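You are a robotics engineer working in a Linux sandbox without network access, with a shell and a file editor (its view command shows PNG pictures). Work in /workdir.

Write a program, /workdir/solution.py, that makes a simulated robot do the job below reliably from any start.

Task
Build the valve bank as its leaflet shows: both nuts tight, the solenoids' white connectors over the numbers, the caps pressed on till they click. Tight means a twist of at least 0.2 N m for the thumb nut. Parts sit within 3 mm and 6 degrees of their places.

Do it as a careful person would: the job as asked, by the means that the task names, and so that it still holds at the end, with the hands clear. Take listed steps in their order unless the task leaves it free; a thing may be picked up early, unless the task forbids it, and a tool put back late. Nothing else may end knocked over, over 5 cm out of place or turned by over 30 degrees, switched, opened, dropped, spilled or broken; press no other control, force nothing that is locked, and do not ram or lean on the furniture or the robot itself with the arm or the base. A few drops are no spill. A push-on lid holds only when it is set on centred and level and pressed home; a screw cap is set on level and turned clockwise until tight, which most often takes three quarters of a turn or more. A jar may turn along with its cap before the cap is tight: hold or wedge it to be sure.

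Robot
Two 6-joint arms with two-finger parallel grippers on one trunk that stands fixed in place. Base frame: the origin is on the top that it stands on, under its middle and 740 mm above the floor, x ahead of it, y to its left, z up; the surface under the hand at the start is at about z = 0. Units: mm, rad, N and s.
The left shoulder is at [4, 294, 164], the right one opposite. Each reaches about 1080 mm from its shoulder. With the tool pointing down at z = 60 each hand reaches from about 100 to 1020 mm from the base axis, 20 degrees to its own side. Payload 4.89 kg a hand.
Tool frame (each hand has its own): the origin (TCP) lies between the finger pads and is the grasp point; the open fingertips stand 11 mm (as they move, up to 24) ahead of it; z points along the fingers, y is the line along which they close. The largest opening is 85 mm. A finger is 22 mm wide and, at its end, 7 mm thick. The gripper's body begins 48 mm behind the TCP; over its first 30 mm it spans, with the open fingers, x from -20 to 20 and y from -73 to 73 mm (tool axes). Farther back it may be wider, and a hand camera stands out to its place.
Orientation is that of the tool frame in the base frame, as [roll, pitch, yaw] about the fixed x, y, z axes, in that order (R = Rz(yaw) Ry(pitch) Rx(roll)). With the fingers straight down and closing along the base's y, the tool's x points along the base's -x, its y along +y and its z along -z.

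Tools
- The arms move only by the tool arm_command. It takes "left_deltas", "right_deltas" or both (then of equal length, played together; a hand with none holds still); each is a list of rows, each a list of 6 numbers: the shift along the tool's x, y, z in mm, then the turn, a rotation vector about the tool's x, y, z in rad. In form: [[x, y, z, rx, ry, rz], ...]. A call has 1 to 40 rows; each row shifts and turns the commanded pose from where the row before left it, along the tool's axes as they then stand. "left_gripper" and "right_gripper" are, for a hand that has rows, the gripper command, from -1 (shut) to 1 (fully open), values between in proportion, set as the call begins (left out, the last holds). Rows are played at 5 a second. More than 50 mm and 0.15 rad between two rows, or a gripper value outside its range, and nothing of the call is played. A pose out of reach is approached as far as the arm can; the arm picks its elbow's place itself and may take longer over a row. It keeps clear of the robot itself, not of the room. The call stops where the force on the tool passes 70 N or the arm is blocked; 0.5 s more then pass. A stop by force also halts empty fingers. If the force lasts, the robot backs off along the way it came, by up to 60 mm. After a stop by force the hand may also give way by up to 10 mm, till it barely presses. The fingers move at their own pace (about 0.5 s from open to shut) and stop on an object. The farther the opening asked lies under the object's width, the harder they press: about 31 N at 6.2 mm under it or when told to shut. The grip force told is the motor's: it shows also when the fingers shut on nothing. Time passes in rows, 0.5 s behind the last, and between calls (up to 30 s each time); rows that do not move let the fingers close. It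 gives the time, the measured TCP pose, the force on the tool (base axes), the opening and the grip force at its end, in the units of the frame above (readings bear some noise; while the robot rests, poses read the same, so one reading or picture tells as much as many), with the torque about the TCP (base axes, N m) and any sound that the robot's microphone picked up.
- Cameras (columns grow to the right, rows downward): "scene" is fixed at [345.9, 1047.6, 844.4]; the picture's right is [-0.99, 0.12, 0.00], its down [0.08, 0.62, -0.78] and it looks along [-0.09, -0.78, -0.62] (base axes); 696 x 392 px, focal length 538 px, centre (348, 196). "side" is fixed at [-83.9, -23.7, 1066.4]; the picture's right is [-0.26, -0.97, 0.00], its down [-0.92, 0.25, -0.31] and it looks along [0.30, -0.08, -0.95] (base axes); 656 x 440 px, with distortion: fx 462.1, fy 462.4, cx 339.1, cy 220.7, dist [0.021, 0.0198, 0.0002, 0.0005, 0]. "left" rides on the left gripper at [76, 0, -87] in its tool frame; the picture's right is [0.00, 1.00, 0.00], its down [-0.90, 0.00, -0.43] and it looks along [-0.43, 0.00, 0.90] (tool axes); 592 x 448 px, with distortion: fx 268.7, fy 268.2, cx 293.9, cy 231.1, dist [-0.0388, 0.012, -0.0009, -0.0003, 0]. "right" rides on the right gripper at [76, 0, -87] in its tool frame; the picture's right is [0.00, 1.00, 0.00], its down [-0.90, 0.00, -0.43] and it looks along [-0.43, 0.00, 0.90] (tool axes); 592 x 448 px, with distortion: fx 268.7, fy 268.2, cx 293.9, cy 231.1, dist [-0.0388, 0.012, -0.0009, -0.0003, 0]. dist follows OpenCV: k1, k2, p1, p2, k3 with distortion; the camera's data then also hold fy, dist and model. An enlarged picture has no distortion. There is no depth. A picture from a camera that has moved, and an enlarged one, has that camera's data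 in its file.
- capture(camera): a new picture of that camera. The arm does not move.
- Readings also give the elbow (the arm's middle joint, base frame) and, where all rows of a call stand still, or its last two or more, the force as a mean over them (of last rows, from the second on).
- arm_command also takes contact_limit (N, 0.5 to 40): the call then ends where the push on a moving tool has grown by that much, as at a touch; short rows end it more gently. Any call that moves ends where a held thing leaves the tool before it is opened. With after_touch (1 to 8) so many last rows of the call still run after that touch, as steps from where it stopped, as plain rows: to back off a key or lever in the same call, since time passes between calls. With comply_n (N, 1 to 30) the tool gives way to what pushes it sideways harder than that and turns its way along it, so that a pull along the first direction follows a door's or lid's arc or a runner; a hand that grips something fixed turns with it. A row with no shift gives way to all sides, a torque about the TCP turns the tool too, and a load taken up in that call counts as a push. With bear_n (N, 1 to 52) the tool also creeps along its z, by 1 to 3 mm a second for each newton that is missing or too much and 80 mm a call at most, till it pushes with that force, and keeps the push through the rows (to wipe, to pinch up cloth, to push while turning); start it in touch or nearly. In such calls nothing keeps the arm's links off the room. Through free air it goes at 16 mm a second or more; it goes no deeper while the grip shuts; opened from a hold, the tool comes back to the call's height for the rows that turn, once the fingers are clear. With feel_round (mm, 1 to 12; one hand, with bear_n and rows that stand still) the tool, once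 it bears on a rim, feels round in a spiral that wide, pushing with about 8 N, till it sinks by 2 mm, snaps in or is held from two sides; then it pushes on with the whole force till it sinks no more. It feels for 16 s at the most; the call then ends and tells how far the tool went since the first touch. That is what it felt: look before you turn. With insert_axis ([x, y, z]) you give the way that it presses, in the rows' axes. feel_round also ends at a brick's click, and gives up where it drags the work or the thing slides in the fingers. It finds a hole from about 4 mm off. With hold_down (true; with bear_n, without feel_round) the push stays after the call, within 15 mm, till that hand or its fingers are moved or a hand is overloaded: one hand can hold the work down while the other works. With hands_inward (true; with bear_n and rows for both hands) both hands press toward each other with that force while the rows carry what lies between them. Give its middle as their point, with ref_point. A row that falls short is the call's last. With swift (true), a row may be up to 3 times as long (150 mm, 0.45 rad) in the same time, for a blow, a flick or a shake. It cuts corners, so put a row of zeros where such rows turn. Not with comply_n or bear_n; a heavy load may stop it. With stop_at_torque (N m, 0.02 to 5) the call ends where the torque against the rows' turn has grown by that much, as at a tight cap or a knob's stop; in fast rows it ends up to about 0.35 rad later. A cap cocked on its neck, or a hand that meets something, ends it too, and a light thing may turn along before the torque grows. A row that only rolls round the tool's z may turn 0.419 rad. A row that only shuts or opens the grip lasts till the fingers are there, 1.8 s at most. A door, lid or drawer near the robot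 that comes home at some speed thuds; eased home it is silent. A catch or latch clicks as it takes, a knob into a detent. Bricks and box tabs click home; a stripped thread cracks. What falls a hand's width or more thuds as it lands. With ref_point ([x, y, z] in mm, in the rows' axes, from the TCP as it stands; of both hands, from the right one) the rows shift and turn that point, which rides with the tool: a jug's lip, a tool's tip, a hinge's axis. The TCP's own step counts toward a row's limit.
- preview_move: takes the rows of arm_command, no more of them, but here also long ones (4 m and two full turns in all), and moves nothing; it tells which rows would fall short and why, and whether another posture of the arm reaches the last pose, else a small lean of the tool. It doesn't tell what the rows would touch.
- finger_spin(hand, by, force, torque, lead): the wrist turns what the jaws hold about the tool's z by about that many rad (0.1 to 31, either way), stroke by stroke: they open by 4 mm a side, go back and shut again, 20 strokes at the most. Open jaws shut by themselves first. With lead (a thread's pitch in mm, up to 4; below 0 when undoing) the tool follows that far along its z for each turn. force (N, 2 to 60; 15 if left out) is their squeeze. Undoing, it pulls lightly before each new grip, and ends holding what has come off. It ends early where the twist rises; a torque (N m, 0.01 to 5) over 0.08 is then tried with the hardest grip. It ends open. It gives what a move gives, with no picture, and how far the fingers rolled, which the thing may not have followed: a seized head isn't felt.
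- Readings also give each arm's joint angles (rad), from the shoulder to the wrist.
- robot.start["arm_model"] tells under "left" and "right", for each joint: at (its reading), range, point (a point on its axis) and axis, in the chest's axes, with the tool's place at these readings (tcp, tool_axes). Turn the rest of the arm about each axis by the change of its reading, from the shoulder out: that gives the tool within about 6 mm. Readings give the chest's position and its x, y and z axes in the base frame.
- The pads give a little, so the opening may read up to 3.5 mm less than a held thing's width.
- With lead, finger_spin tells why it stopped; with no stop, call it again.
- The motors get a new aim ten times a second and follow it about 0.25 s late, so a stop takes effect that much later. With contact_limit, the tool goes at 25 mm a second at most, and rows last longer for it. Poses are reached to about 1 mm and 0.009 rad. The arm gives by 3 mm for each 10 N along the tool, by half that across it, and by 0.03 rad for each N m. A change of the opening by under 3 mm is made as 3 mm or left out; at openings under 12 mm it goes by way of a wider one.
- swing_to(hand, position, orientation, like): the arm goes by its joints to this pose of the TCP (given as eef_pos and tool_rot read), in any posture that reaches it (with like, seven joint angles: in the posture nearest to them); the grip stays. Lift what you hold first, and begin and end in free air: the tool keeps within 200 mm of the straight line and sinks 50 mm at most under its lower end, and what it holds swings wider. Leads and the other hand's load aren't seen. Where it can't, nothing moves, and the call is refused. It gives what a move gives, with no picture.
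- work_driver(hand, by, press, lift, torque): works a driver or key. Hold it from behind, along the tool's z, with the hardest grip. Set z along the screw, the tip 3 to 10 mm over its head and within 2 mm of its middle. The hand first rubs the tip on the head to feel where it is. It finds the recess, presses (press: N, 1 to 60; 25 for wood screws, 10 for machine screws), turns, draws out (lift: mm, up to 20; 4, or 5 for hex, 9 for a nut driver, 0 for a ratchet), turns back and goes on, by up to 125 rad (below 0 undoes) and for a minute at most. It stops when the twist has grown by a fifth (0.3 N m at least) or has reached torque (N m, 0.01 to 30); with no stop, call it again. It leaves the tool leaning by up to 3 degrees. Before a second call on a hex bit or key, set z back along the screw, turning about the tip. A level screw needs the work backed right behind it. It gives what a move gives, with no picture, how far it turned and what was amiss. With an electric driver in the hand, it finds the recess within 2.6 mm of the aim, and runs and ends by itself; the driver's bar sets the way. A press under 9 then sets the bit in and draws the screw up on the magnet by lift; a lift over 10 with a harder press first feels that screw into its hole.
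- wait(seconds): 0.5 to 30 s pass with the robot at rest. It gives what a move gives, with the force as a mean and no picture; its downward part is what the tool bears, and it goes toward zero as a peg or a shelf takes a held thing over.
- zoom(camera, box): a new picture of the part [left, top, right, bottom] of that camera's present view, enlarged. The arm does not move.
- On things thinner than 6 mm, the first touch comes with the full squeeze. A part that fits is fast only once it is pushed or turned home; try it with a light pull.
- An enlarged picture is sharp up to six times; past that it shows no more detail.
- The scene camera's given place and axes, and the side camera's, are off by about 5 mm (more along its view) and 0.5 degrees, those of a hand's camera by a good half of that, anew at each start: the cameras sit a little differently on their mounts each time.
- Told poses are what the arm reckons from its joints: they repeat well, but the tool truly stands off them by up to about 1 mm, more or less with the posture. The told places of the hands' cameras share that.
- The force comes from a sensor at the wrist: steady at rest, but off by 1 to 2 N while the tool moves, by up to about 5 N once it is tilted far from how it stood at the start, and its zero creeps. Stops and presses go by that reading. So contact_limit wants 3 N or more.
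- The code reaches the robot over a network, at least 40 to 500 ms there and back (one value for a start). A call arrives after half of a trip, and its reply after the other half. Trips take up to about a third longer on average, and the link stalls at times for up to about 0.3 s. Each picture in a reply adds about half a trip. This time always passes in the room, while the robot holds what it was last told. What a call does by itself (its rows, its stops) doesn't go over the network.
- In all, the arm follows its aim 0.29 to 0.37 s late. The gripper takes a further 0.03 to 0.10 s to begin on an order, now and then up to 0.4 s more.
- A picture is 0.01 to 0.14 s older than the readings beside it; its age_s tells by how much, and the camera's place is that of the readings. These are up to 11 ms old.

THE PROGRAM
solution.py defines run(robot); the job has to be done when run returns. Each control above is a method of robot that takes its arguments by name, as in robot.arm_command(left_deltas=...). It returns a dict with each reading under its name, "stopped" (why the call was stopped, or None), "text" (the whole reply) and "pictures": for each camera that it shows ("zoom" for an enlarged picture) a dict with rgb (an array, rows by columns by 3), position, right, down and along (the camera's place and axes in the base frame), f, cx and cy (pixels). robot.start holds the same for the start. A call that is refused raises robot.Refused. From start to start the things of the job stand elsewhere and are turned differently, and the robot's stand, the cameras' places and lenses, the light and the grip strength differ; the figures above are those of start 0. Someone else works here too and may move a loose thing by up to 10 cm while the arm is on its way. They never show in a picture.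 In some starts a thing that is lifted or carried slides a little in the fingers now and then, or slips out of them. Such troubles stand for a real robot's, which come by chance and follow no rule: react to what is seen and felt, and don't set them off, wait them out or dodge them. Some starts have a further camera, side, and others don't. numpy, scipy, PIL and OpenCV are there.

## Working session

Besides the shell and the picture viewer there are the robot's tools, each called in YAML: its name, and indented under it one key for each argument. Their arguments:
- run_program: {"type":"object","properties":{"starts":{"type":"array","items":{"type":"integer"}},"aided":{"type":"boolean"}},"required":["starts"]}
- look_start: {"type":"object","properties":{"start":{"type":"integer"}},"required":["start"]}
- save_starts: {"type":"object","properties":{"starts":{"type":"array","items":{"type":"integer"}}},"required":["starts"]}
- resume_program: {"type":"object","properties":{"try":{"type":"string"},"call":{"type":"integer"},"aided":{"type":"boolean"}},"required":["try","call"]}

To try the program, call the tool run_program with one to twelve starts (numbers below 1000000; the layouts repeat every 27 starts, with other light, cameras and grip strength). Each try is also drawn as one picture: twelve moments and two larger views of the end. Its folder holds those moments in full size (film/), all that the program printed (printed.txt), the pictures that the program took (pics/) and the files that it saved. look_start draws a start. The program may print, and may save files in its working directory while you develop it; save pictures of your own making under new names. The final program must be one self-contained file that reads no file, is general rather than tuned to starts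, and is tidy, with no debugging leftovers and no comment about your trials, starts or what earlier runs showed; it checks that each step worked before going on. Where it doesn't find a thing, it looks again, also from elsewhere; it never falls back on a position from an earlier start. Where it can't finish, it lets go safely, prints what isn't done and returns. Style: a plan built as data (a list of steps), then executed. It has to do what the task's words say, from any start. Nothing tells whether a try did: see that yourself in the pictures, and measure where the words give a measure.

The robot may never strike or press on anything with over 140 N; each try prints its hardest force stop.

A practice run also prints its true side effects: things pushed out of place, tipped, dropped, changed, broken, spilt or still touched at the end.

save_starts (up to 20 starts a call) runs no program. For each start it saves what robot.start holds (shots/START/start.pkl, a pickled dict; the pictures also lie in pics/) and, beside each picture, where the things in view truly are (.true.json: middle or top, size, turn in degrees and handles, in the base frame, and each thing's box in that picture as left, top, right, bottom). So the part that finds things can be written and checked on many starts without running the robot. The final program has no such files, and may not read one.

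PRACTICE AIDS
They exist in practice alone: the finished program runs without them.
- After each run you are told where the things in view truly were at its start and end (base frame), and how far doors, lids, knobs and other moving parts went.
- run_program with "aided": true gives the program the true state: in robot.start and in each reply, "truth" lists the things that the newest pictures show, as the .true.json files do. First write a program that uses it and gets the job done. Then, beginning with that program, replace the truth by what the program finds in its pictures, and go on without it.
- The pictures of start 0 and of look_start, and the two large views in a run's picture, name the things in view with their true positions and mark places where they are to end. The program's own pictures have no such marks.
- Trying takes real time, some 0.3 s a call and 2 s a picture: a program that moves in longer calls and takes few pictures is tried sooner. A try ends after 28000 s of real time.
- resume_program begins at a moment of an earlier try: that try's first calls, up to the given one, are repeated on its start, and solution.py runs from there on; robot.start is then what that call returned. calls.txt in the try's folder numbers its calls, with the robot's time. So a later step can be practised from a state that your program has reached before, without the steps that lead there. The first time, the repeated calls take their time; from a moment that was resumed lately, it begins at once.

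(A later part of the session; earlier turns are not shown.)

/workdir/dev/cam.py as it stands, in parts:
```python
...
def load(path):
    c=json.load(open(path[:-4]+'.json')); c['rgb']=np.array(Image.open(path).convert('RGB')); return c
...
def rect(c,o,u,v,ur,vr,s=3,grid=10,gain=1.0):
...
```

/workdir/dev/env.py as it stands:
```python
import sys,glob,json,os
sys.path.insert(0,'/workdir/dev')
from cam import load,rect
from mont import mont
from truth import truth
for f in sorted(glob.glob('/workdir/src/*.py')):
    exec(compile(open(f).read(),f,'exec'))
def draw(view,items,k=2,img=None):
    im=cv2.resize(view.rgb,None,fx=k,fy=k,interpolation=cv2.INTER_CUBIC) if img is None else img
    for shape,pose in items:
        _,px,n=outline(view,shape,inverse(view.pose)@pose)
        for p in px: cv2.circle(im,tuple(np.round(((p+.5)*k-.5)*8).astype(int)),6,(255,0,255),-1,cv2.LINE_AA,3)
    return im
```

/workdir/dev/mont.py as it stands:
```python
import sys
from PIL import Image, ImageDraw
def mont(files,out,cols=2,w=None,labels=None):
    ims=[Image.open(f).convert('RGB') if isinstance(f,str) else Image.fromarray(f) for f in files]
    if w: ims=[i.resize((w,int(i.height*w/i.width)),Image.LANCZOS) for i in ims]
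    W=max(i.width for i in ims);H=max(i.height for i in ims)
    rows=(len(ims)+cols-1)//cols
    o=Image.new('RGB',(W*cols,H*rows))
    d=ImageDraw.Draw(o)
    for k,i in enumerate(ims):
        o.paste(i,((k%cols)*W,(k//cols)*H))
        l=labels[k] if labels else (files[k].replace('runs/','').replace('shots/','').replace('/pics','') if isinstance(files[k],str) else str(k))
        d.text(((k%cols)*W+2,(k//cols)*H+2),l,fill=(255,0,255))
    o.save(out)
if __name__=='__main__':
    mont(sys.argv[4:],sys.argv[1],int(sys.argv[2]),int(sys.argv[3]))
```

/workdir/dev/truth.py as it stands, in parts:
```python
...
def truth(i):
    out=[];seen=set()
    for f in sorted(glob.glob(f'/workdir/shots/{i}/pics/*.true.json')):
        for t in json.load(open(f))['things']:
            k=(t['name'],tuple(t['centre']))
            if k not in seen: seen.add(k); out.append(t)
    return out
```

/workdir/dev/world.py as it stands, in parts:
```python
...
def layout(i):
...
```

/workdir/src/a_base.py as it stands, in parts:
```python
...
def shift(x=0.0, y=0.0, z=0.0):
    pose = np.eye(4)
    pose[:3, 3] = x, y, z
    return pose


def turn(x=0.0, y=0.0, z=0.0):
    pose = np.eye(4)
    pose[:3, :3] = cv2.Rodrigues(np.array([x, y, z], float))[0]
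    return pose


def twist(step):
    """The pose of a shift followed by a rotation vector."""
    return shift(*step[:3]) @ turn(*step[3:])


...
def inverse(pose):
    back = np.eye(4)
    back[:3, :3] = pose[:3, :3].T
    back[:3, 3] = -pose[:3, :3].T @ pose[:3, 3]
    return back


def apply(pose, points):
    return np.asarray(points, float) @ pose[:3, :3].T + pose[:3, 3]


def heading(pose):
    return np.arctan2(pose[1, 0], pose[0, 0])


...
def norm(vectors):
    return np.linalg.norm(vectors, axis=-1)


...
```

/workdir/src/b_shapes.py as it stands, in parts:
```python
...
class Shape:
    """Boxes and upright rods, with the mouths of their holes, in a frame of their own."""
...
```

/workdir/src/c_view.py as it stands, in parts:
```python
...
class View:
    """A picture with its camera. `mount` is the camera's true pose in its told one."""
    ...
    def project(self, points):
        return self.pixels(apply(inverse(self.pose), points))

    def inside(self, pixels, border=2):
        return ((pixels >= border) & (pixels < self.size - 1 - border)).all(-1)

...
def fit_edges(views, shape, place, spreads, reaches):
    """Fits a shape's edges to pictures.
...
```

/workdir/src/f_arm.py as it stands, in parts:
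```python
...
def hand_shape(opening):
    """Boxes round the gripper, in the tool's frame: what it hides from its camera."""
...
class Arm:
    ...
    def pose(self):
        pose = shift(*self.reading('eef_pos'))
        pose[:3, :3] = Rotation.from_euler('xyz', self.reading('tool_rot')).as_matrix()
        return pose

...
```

View /workdir/tmp/a.png

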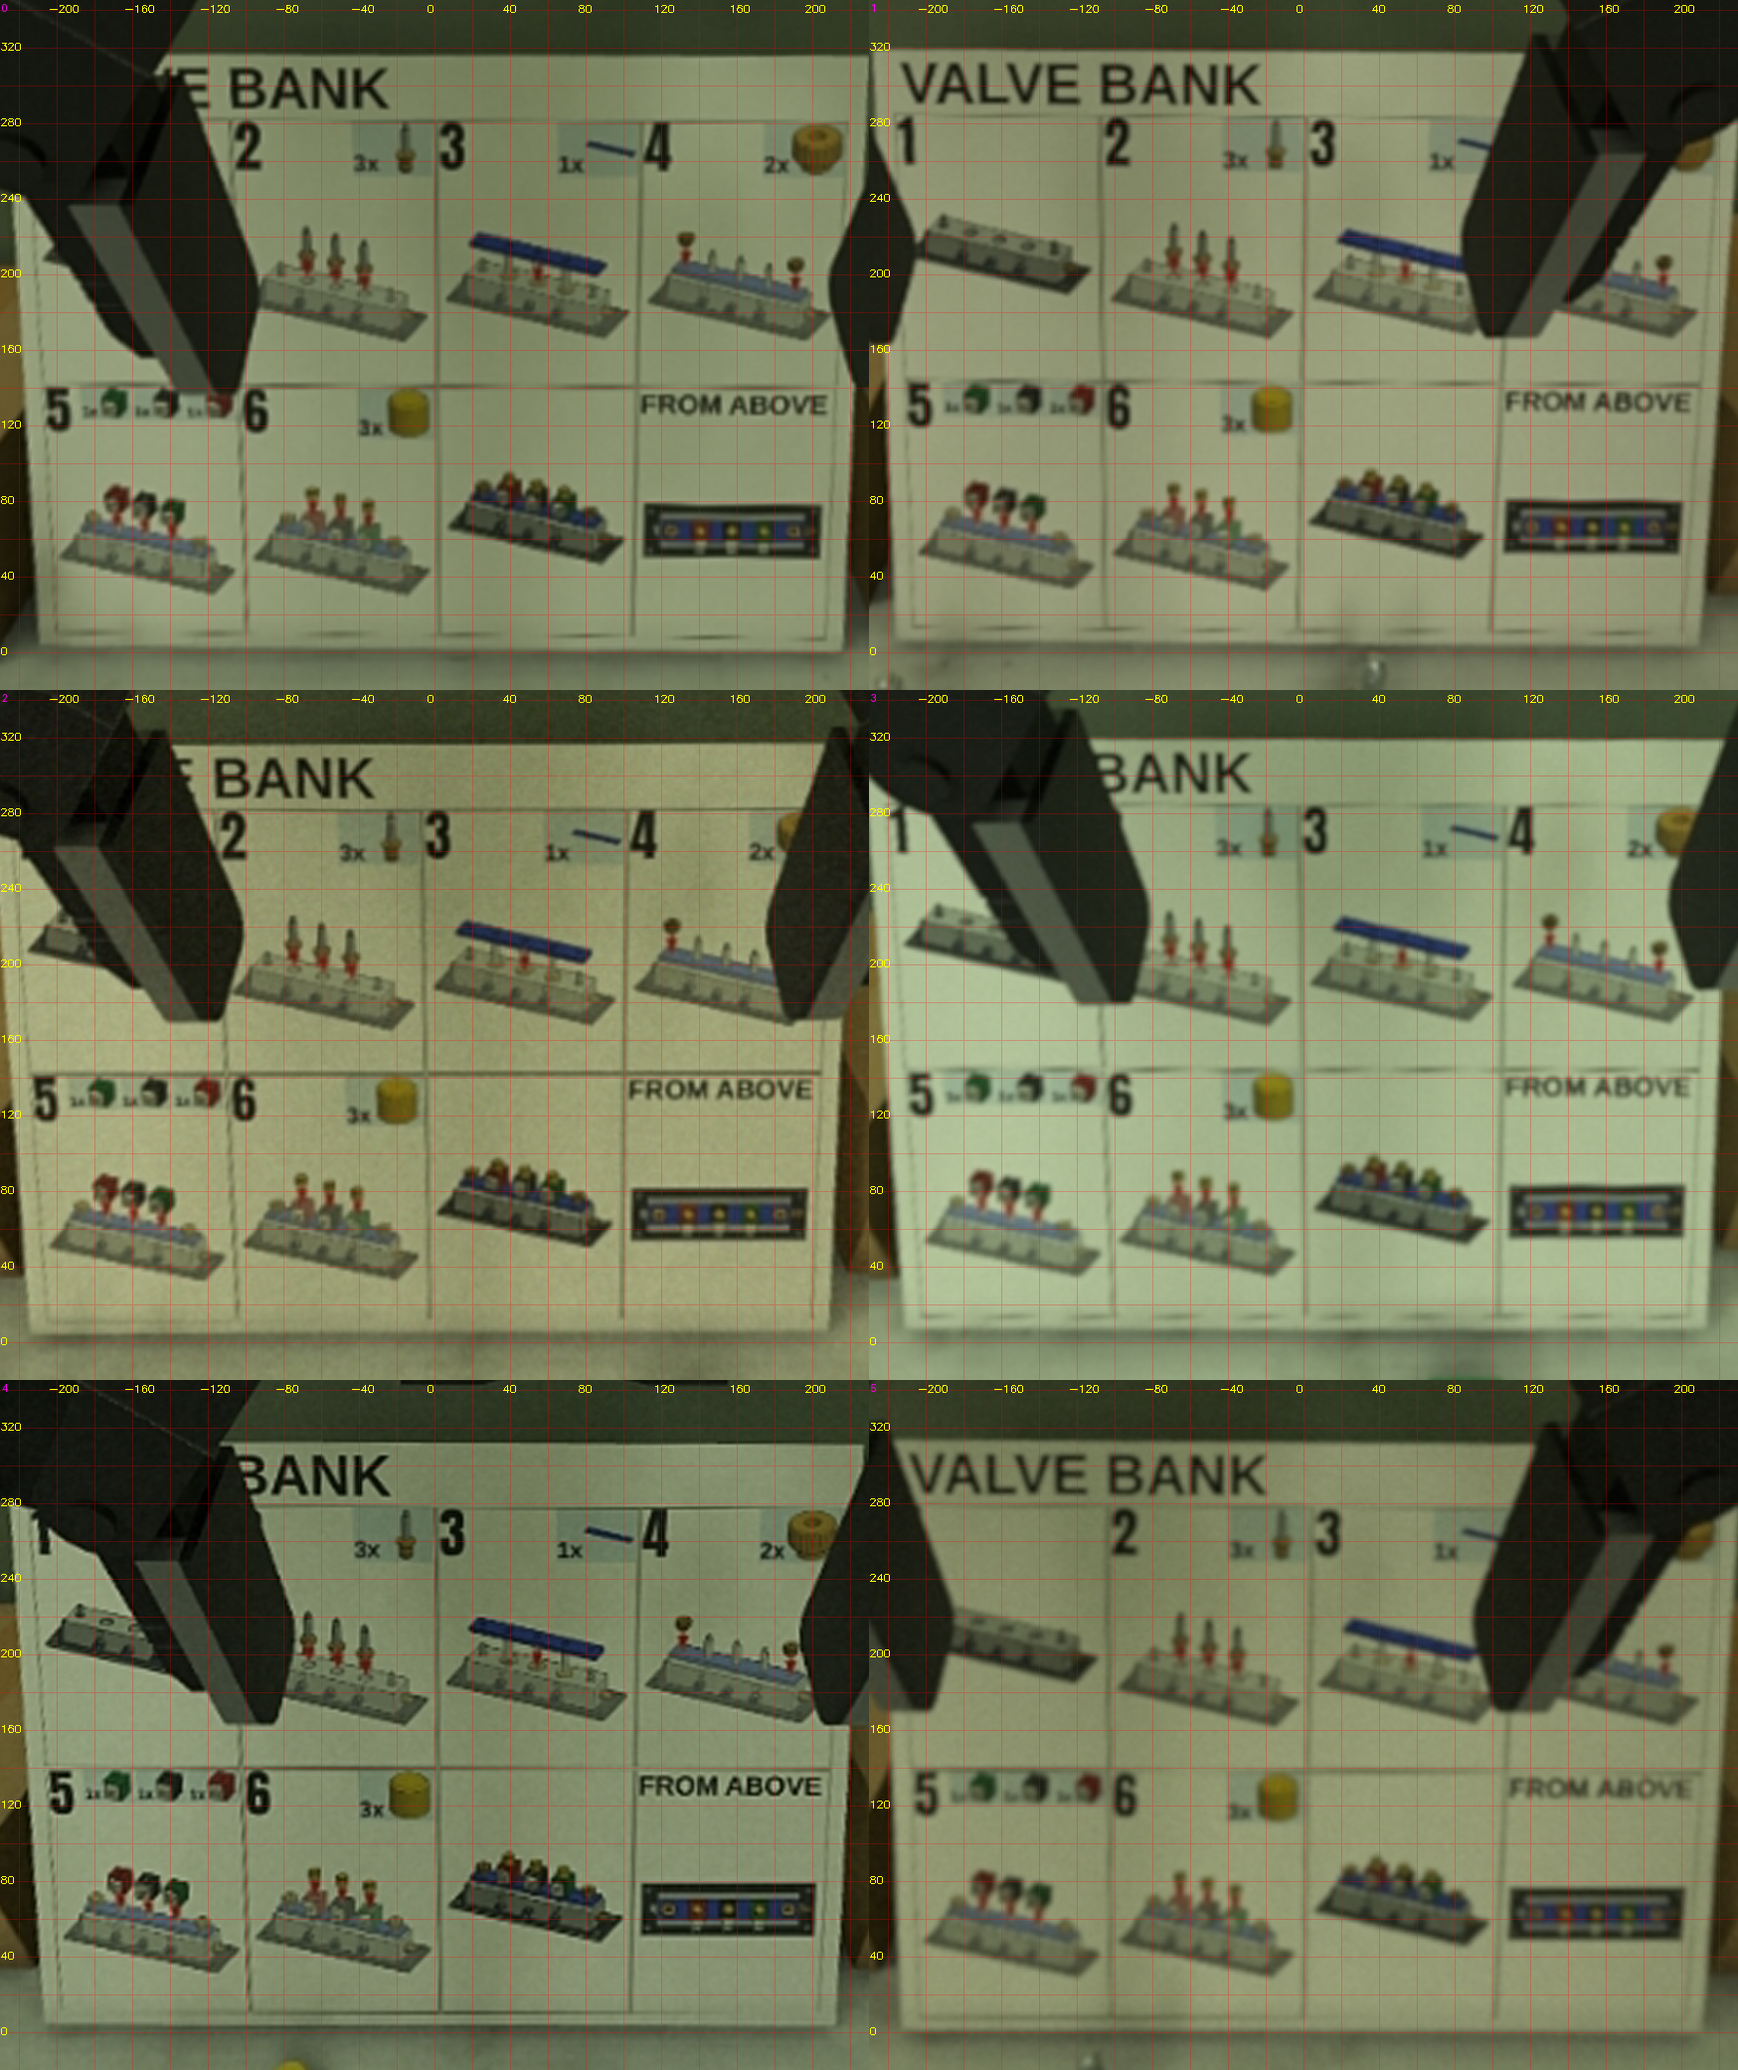

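```bash
cd /workdir; cat > tmp/leaf2.py <<'E'
exec(open('/workdir/dev/world.py').read())
ims=[];L=[]
for s in range(40):
    parts,fixed,M,B=layout(s%27)
    P=fixed[-2][1]
    best=None
    for f in glob.glob(f'shots/{s}/pics/000_*.png'):
        c=load(f); v=View(c); pts=apply(P,[[-190,0,60],[-120,0,100]])
        if v.inside(v.project(pts)).all() and (v.eye-pts[0])@P[:3,1]<0:
            sc=norm(np.diff(v.project(pts),axis=0))[0]
            if best is None or sc>best[0]: best=(sc,c)
    if best: ims.append(rect(best[1],P[:3,3],P[:3,0],P[:3,2],(-215,-95),(20,140),1.8,0)); L.append(str(s))
mont(ims,'tmp/a.png',8,labels=L)
print([(i,t['tilt'],t['foot_top_z'],t['centre']) for i in range(27) for t in truth(i) if t['tilt'] or (t['foot_top_z'][0]>0 and 'bar' not in t['name'])])
print({t['name'] for i in range(40) for t in truth(i)})
E
python3 tmp/leaf2.py; ls runs/017_start0/pics | tail -30
```

```text
[(2, 101, [-12.0, 35.0], [366.0, 76.0, 11.0]), (8, 0, [6.0, 83.0], [222.0, 139.0, 45.0]), (21, 101, [-15.0, 38.0], [248.0, 120.0, 11.0]), (24, 0, [6.0, 83.0], [297.0, -51.0, 45.0]), (25, 101, [-12.0, 35.0], [376.0, 45.0, 11.0])]
{'valve bank leaflet', 'black solenoid', 'solenoid cap', 'red solenoid', 'valve cartridge', 'green solenoid', 'stock carton', 'cartridge rack', 'thumb nut', 'clamp bar'}
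178_left.json
178_left.png
181_left.json
181_left.png
189_left.json
189_left.png
196_left.json
196_left.png
199_left.json
199_left.png
204_left.json
204_left.png
210_left.json
210_left.png
215_left.json
215_left.png
221_left.json
221_left.png
226_left.json
226_left.png
232_left.json
232_left.png
237_left.json
237_left.png
242_left.json
242_left.png
247_left.json
247_left.png
253_left.json
253_left.png
```

View /workdir/tmp/a.png

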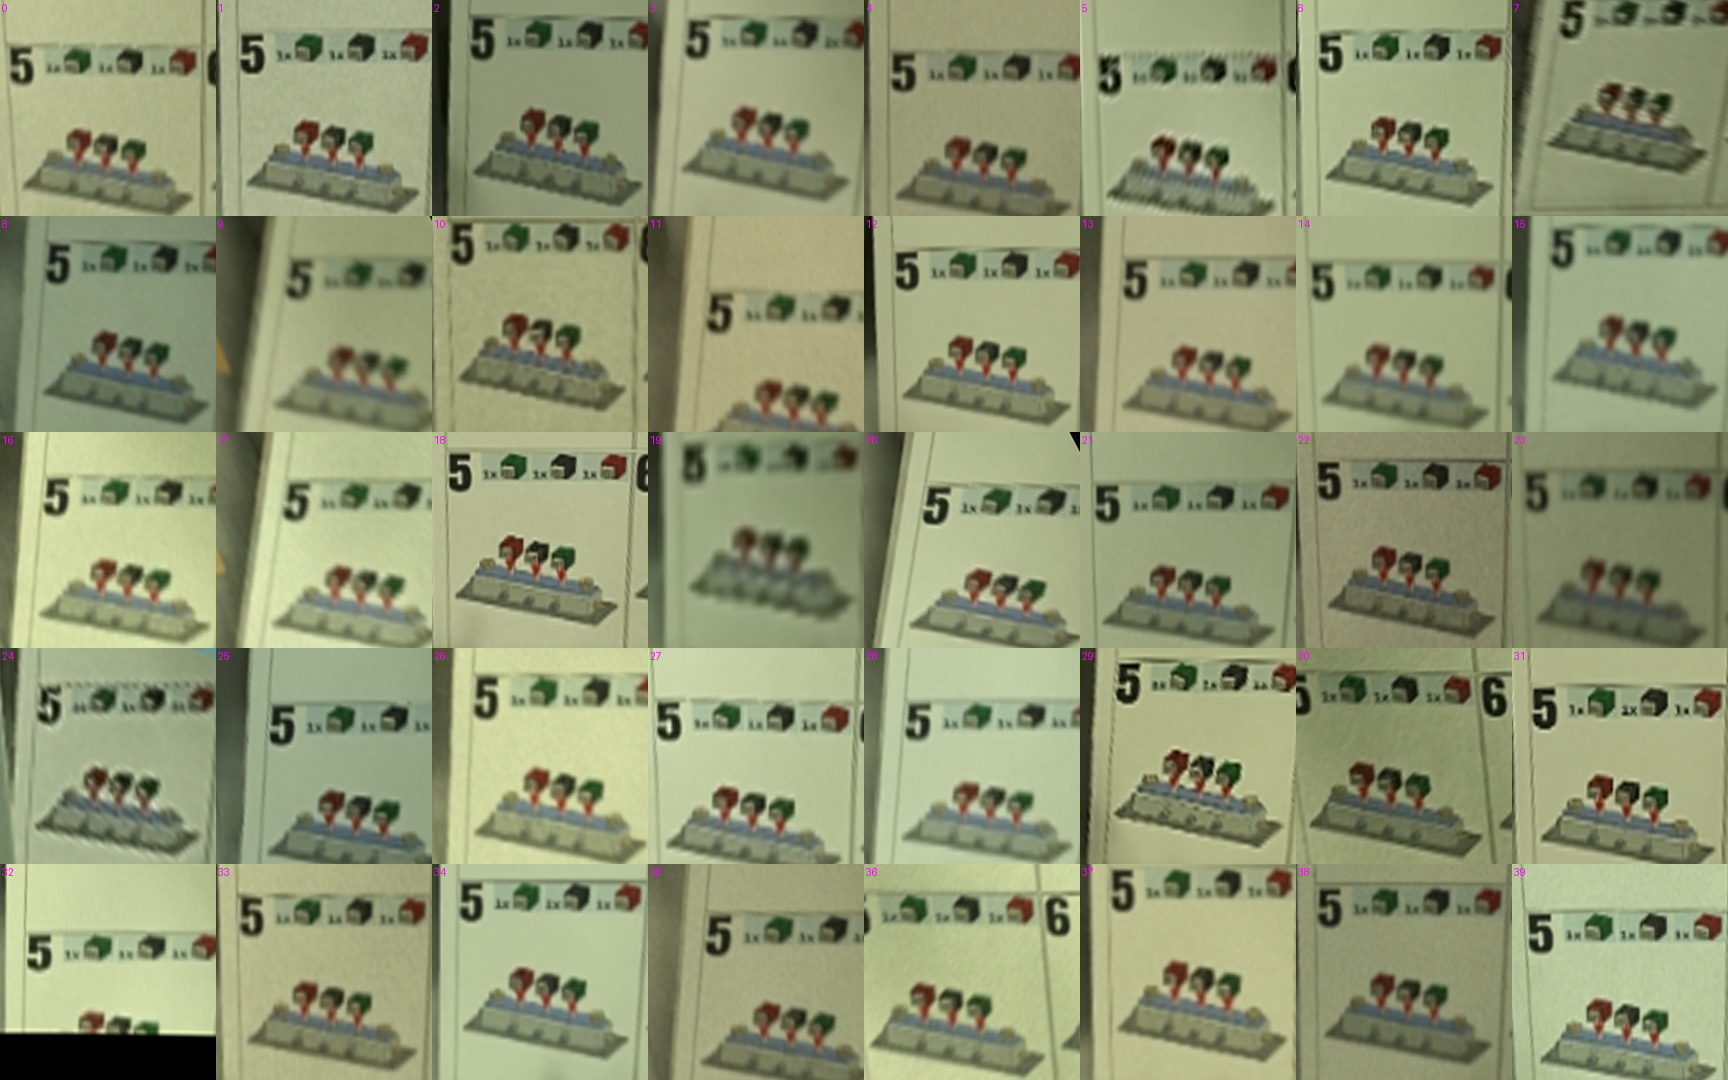

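```bash
cd /workdir
F=$(ls runs/017_start0/pics/*_left.png | tail -8; ls runs/018_start0/pics/*.png | tail -4); python3 dev/mont.py tmp/a.png 3 592 $F
```

```text
(no output)
```

View /workdir/tmp/a.png

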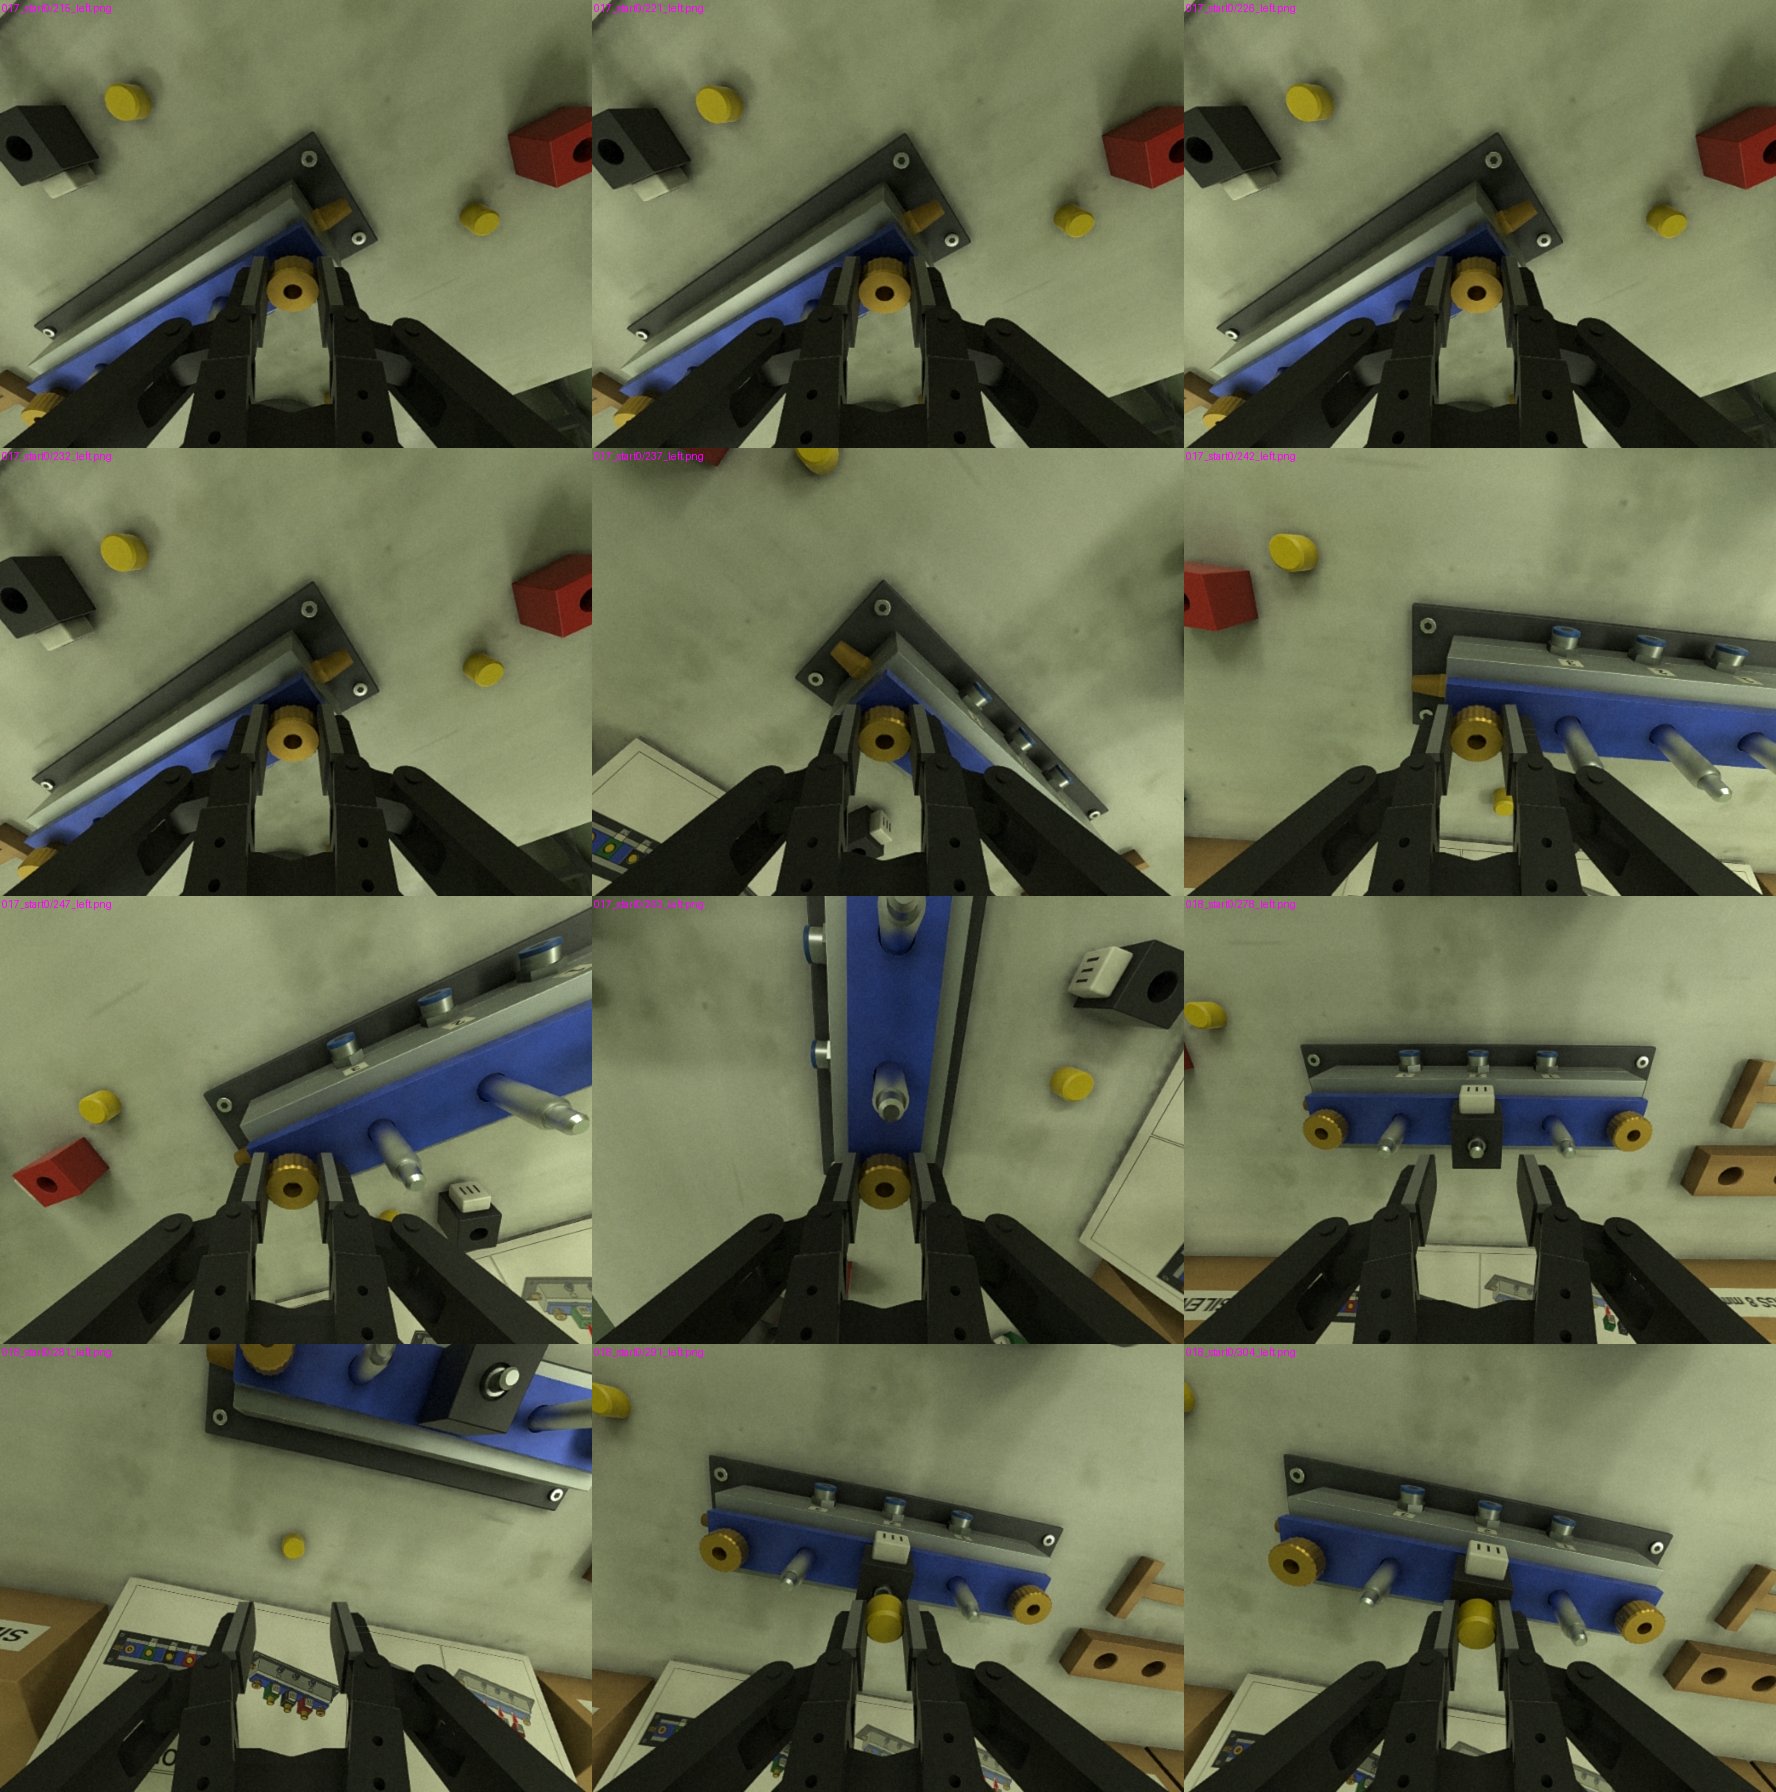

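```bash
cd /workdir; cat > tmp/m.py <<'E'
exec(open('/workdir/dev/world.py').read())
M=np.load('tmp/M0.npy'); mount=np.load('tmp/mount0.npy')
def ld(f,m=mount):
    c=load(f); v=View(c,m); c['position']=v.pose[:3,3]; c['right'],c['down'],c['along']=v.pose[:3,:3].T; return c
ims=[]
ims.append(rect(ld('runs/018_start0/pics/278_left.png'),apply(M,[0,0,20]),M[:3,0],M[:3,1],(-160,160),(-60,60),4,10))
ims.append(rect(ld('runs/017_start0/pics/253_left.png'),apply(M,[0,0,20]),M[:3,0],M[:3,1],(-160,160),(-60,60),4,10))
ims.append(rect(ld('runs/017_start0/pics/237_left.png'),apply(M,[0,0,20]),M[:3,0],M[:3,1],(-160,160),(-60,60),4,10))
ims.append(rect(ld('runs/018_start0/pics/278_left.png'),apply(M,[0,-44,0]),M[:3,0],M[:3,2],(-160,160),(-30,90),4,10))
mont(ims,'tmp/a.png',1)
print([t for t in truth(0) if 'bar' in t['name']])
import os
for f in sorted(glob.glob('runs/01[2-8]_start0/pics/*.png')):
    c=load(f); v=View(c)
    P=[p for n,s,p,t in layout(0)[0] if n=='bar'][0]
    if v.inside(v.project(apply(P,BAR.corners))).all() and 'scene' not in f and 'side' not in f: print(f,v.eye)
E
python3 tmp/m.py
```

```text
[{'name': 'clamp bar', 'centre': [200.0, 259.0, 18.0], 'size': [232.0, 36.0, 8.0], 'yaw': -91.0, 'tilt': 0, 'foot_top_z': [14.0, 22.0]}]
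runs/016_start0/pics/191_left.png [-89.5 348.5 805.4]
```

View /workdir/tmp/a.png

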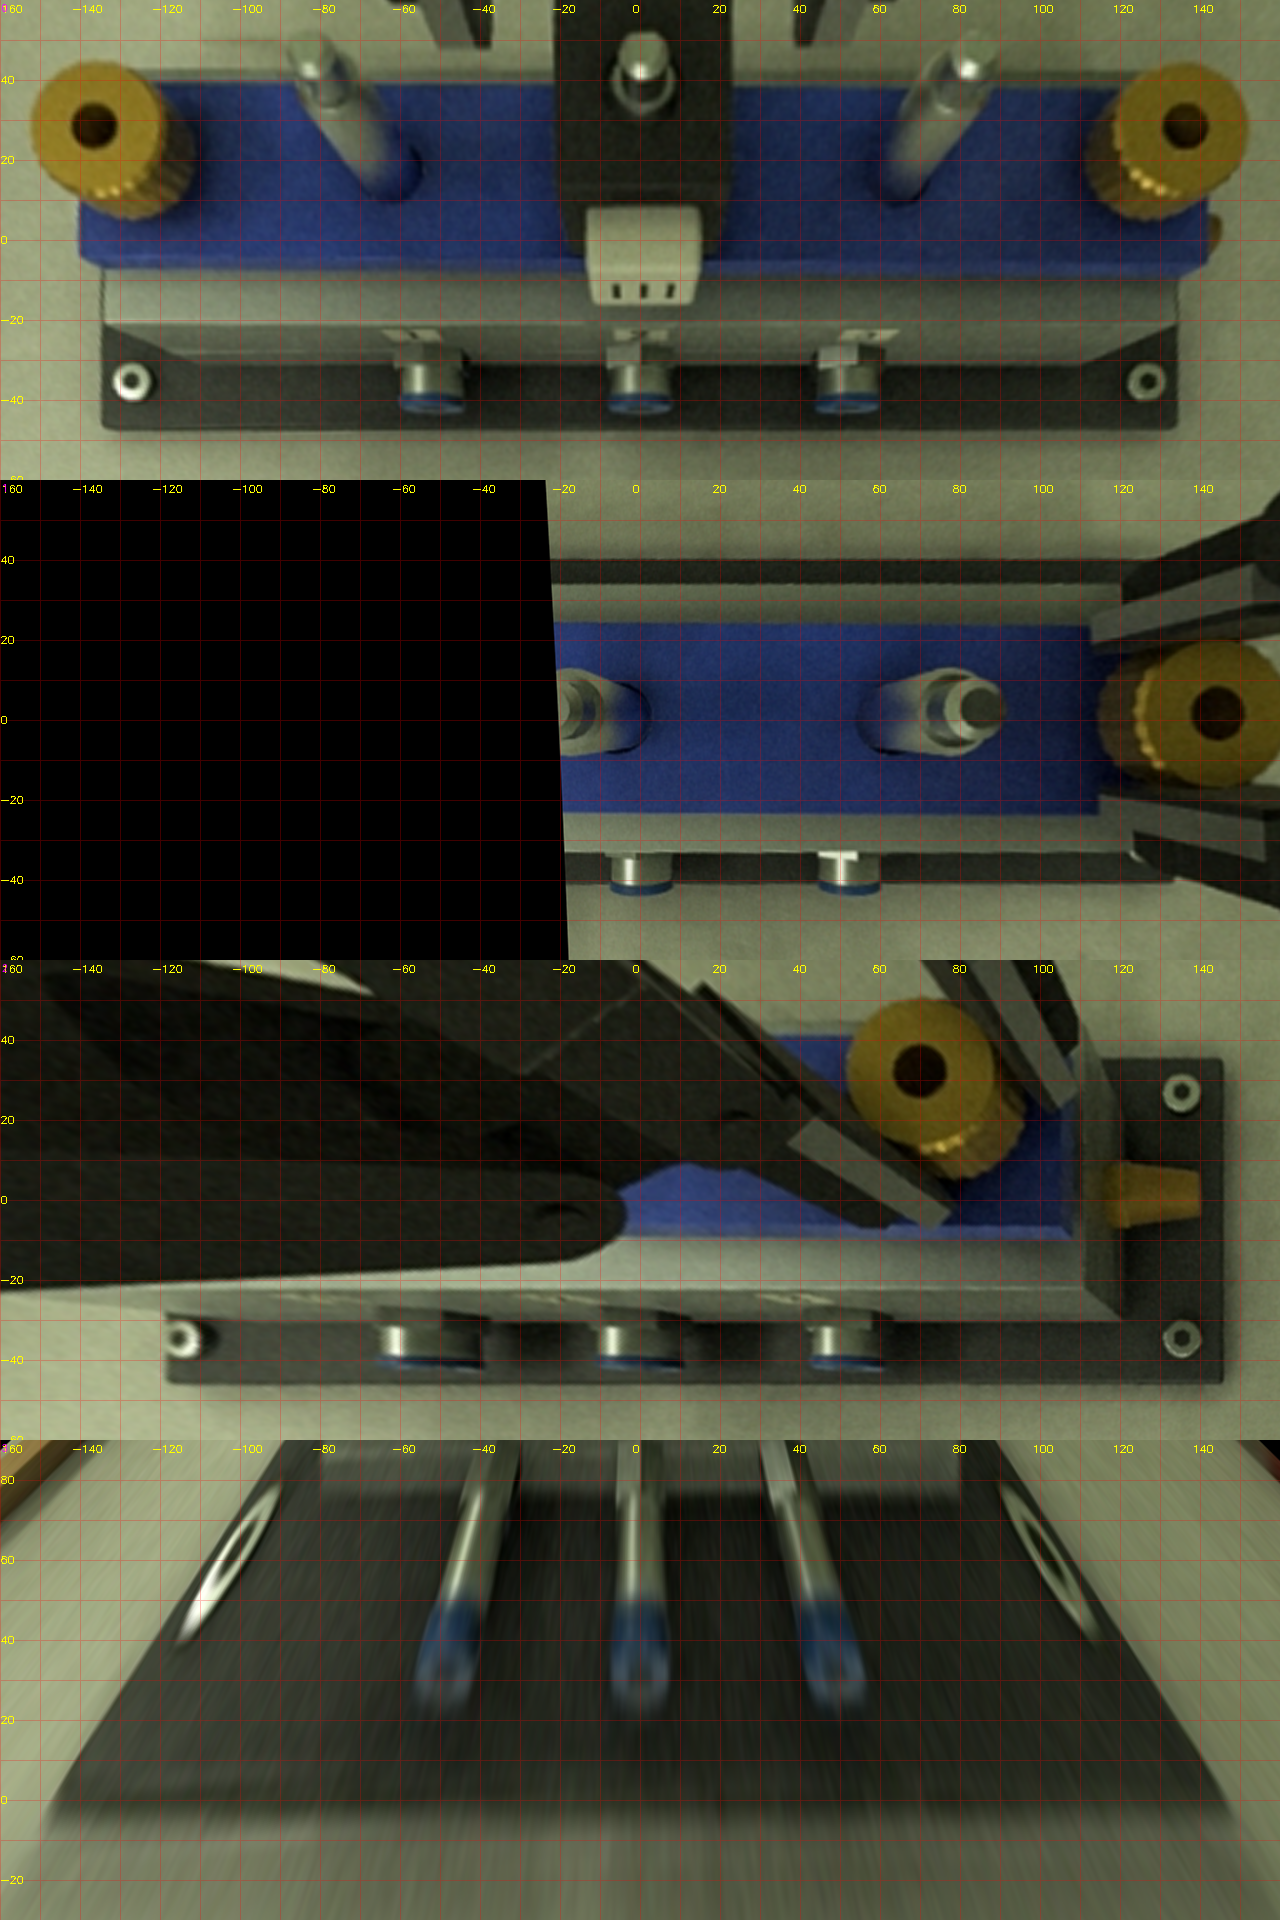

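```bash
cd /workdir; cat > tmp/m.py <<'E'
exec(open('/workdir/dev/world.py').read())
mount=np.load('tmp/mount0.npy')
def ld(f,m=mount):
    c=load(f); v=View(c,m); c['position']=v.pose[:3,3]; c['right'],c['down'],c['along']=v.pose[:3,:3].T; return c
P=[p for n,s,p,t in layout(0)[0] if n=='bar'][0]
ims=[rect(ld(f),P[:3,3],P[:3,0],P[:3,1],(-130,130),(-50,50),3,10) for f in ('runs/018_start0/pics/278_left.png','runs/016_start0/pics/191_left.png')]
for s in (15,21):
    P=[p for n,s_,p,t in layout(s)[0] if n=='bar'][0]
    ims.append(rect(load(sorted(glob.glob(f'runs/019_start{s}/pics/*_left.png'))[1]),P[:3,3],P[:3,0],P[:3,1],(-130,130),(-50,50),3,10))
mont(ims,'tmp/a.png',2)
# manifold + mount, then leaflet slope
B=Shape([box(420,316,-3,0,'w',y=158),box(93,28,0,.3,'black',x=155,y=64)],spacing=5)
for s in (2,3,5,8,10,14,15,19,21,23,24):
    parts,fixed,M,_=layout(s)
    V=[View(load(f)) for f in sorted(glob.glob(f'runs/019_start{s}/pics/*_left.png'))[1:]]
    for v in V: v.screens.append((hand_shape(85),v.told@inverse(CAMERA_IN_TOOL)))
    pl=lambda v,view: inverse(view.told@twist(v[4:]))@M@twist([v[0],v[1],v[2],0,0,v[3]])
    f=fit_edges(V,MANIFOLD,pl,[10,10,.01,.1,3,3,3,.01,.01,.01],[8,6,4,3,2,1.5,1,.7,.7]); v=f.values
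    for w in V: w.pose=w.told@twist(v[4:])
    np.save(f'tmp/mount{s}.npy',twist(v[4:])); MM=M@twist([v[0],v[1],v[2],0,0,v[3]]); np.save(f'tmp/M{s}.npy',MM)
    L=[t for t in truth(s) if 'leaflet' in t['name']][0]; Lp=shift(*L['centre'][:2],0)@turn(z=np.radians(L['yaw']))@shift(y=-96.5,z=2)
    g=fit_edges(V[:4],B,lambda v,w: inverse(w.pose)@Lp@twist([v[0],v[1],v[2],0,0,v[3]])@turn(x=.98+v[4]),[10,10,3,.05,.05],[12,8,6,4,3,2,2])
    print(s,np.round(f.support,2),MM[:2,3],np.degrees(heading(MM)).round(1),v[4:7],v[7:]*1e3,'| leaf',g.values[:3],g.values[3:]*1e3,round(g.support,2))
E
python3 tmp/m.py
```

```text
2 0.91 [253.32  -3.21] -90.0 [3.87 0.74 1.39] [-0.34  0.89 -0.35] | leaf [-1.05 -1.2   4.66] [-8.58 68.25] 0.93
3 0.89 [ 254.6  -102.45] -90.0 [-1.89  0.46  2.44] [ 4.85 -2.09 -2.03] | leaf [-1.5  -0.42  4.49] [-6.79 62.98] 0.94
5 0.91 [ 203.47 -103.23] -90.0 [-1.36  0.02 -0.8 ] [-1.64 -2.61  4.03] | leaf [-0.54 -1.5   3.98] [-0.58 64.84] 0.93
8 0.91 [252.9   -2.66] -89.9 [ 4.56  0.12 -7.3 ] [-0.6  -0.   -8.06] | leaf [-0.58 -1.43  3.51] [ 1.43 67.09] 0.93
10 0.91 [254.14  -4.02] -90.0 [-3.73 -0.47  0.09] [ 5.19 -0.48  2.35] | leaf [ 1.06 -0.58  3.52] [-0.05 66.6 ] 0.93
14 0.91 [203.95  -2.32] -90.0 [-1.13  1.65 -7.18] [-3.15  0.01 -5.45] | leaf [-0.74 -0.96  3.65] [ 1.08 65.35] 0.93
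15 0.9 [255.35  -3.07] -90.0 [ 3.42 -2.65  1.86] [ 1.53 -3.38  2.5 ] | leaf [-0.63  0.48  4.09] [-4.66 66.52] 0.93
19 0.93 [254.18  -3.35] -89.9 [ 3.45  1.08 -4.43] [ 2.54 -1.55 -2.36] | leaf [ 0.24 -0.52  3.5 ] [ 0.25 65.87] 0.92
21 0.89 [ 254.25 -102.15] -90.0 [-3.15 -1.29 -0.82] [-1.94 -3.63  1.13] | leaf [-1.12 -1.03  4.47] [-0.9 62.4] 0.94
23 0.88 [ 252.98 -103.4 ] -89.9 [ 0.84 -2.52 -1.63] [-6.99 -4.24 -3.83] | leaf [-0.32 -2.31  4.41] [ 0.49 69.44] 0.9
24 0.9 [ 254.36 -101.8 ] -90.0 [ 4.22 -0.17 -7.98] [ 7.44 -0.77 -1.07] | leaf [-1.64 -0.54  4.2 ] [-0.23 69.12] 0.93
```

View /workdir/tmp/a.png

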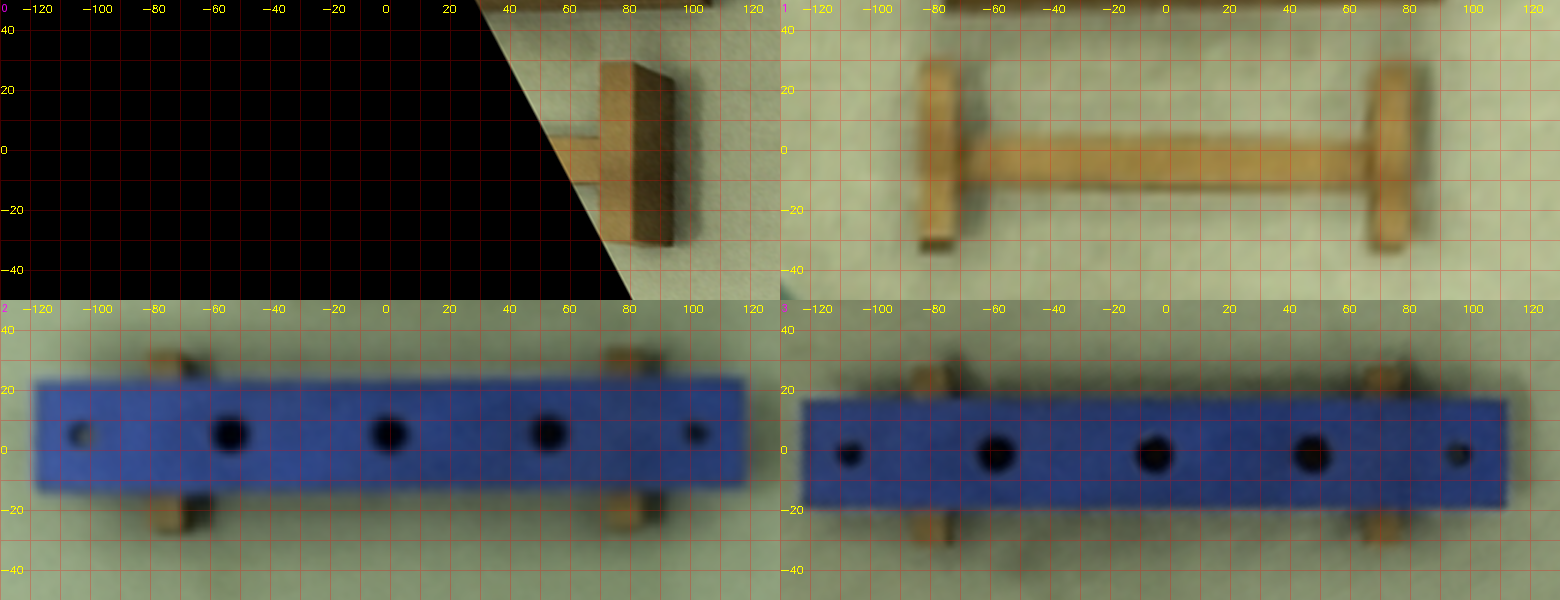

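```bash
cd /workdir; cat > tmp/m.py <<'E'
exec(open('/workdir/dev/world.py').read())
def ld(f,m):
    c=load(f); v=View(c,m); c['position']=v.pose[:3,3]; c['right'],c['down'],c['along']=v.pose[:3,:3].T; return c
ims=[]
for s,k in ((19,4),(24,4),(19,1),(24,3)):
    L=[t for t in truth(s) if 'leaflet' in t['name']][0]; P=shift(*L['centre'][:2],0)@turn(z=np.radians(L['yaw']))@shift(y=-97.5,z=6)@turn(x=PI/3)
    ims.append(rect(ld(sorted(glob.glob(f'runs/019_start{s}/pics/*_left.png'))[k],np.load(f'tmp/mount{s}.npy')),P[:3,3],P[:3,0],P[:3,1],(-230,230),(-20,330),2,20))
mont(ims,'tmp/a.png',2)
E
python3 tmp/m.py
```

```text
(no output)
```

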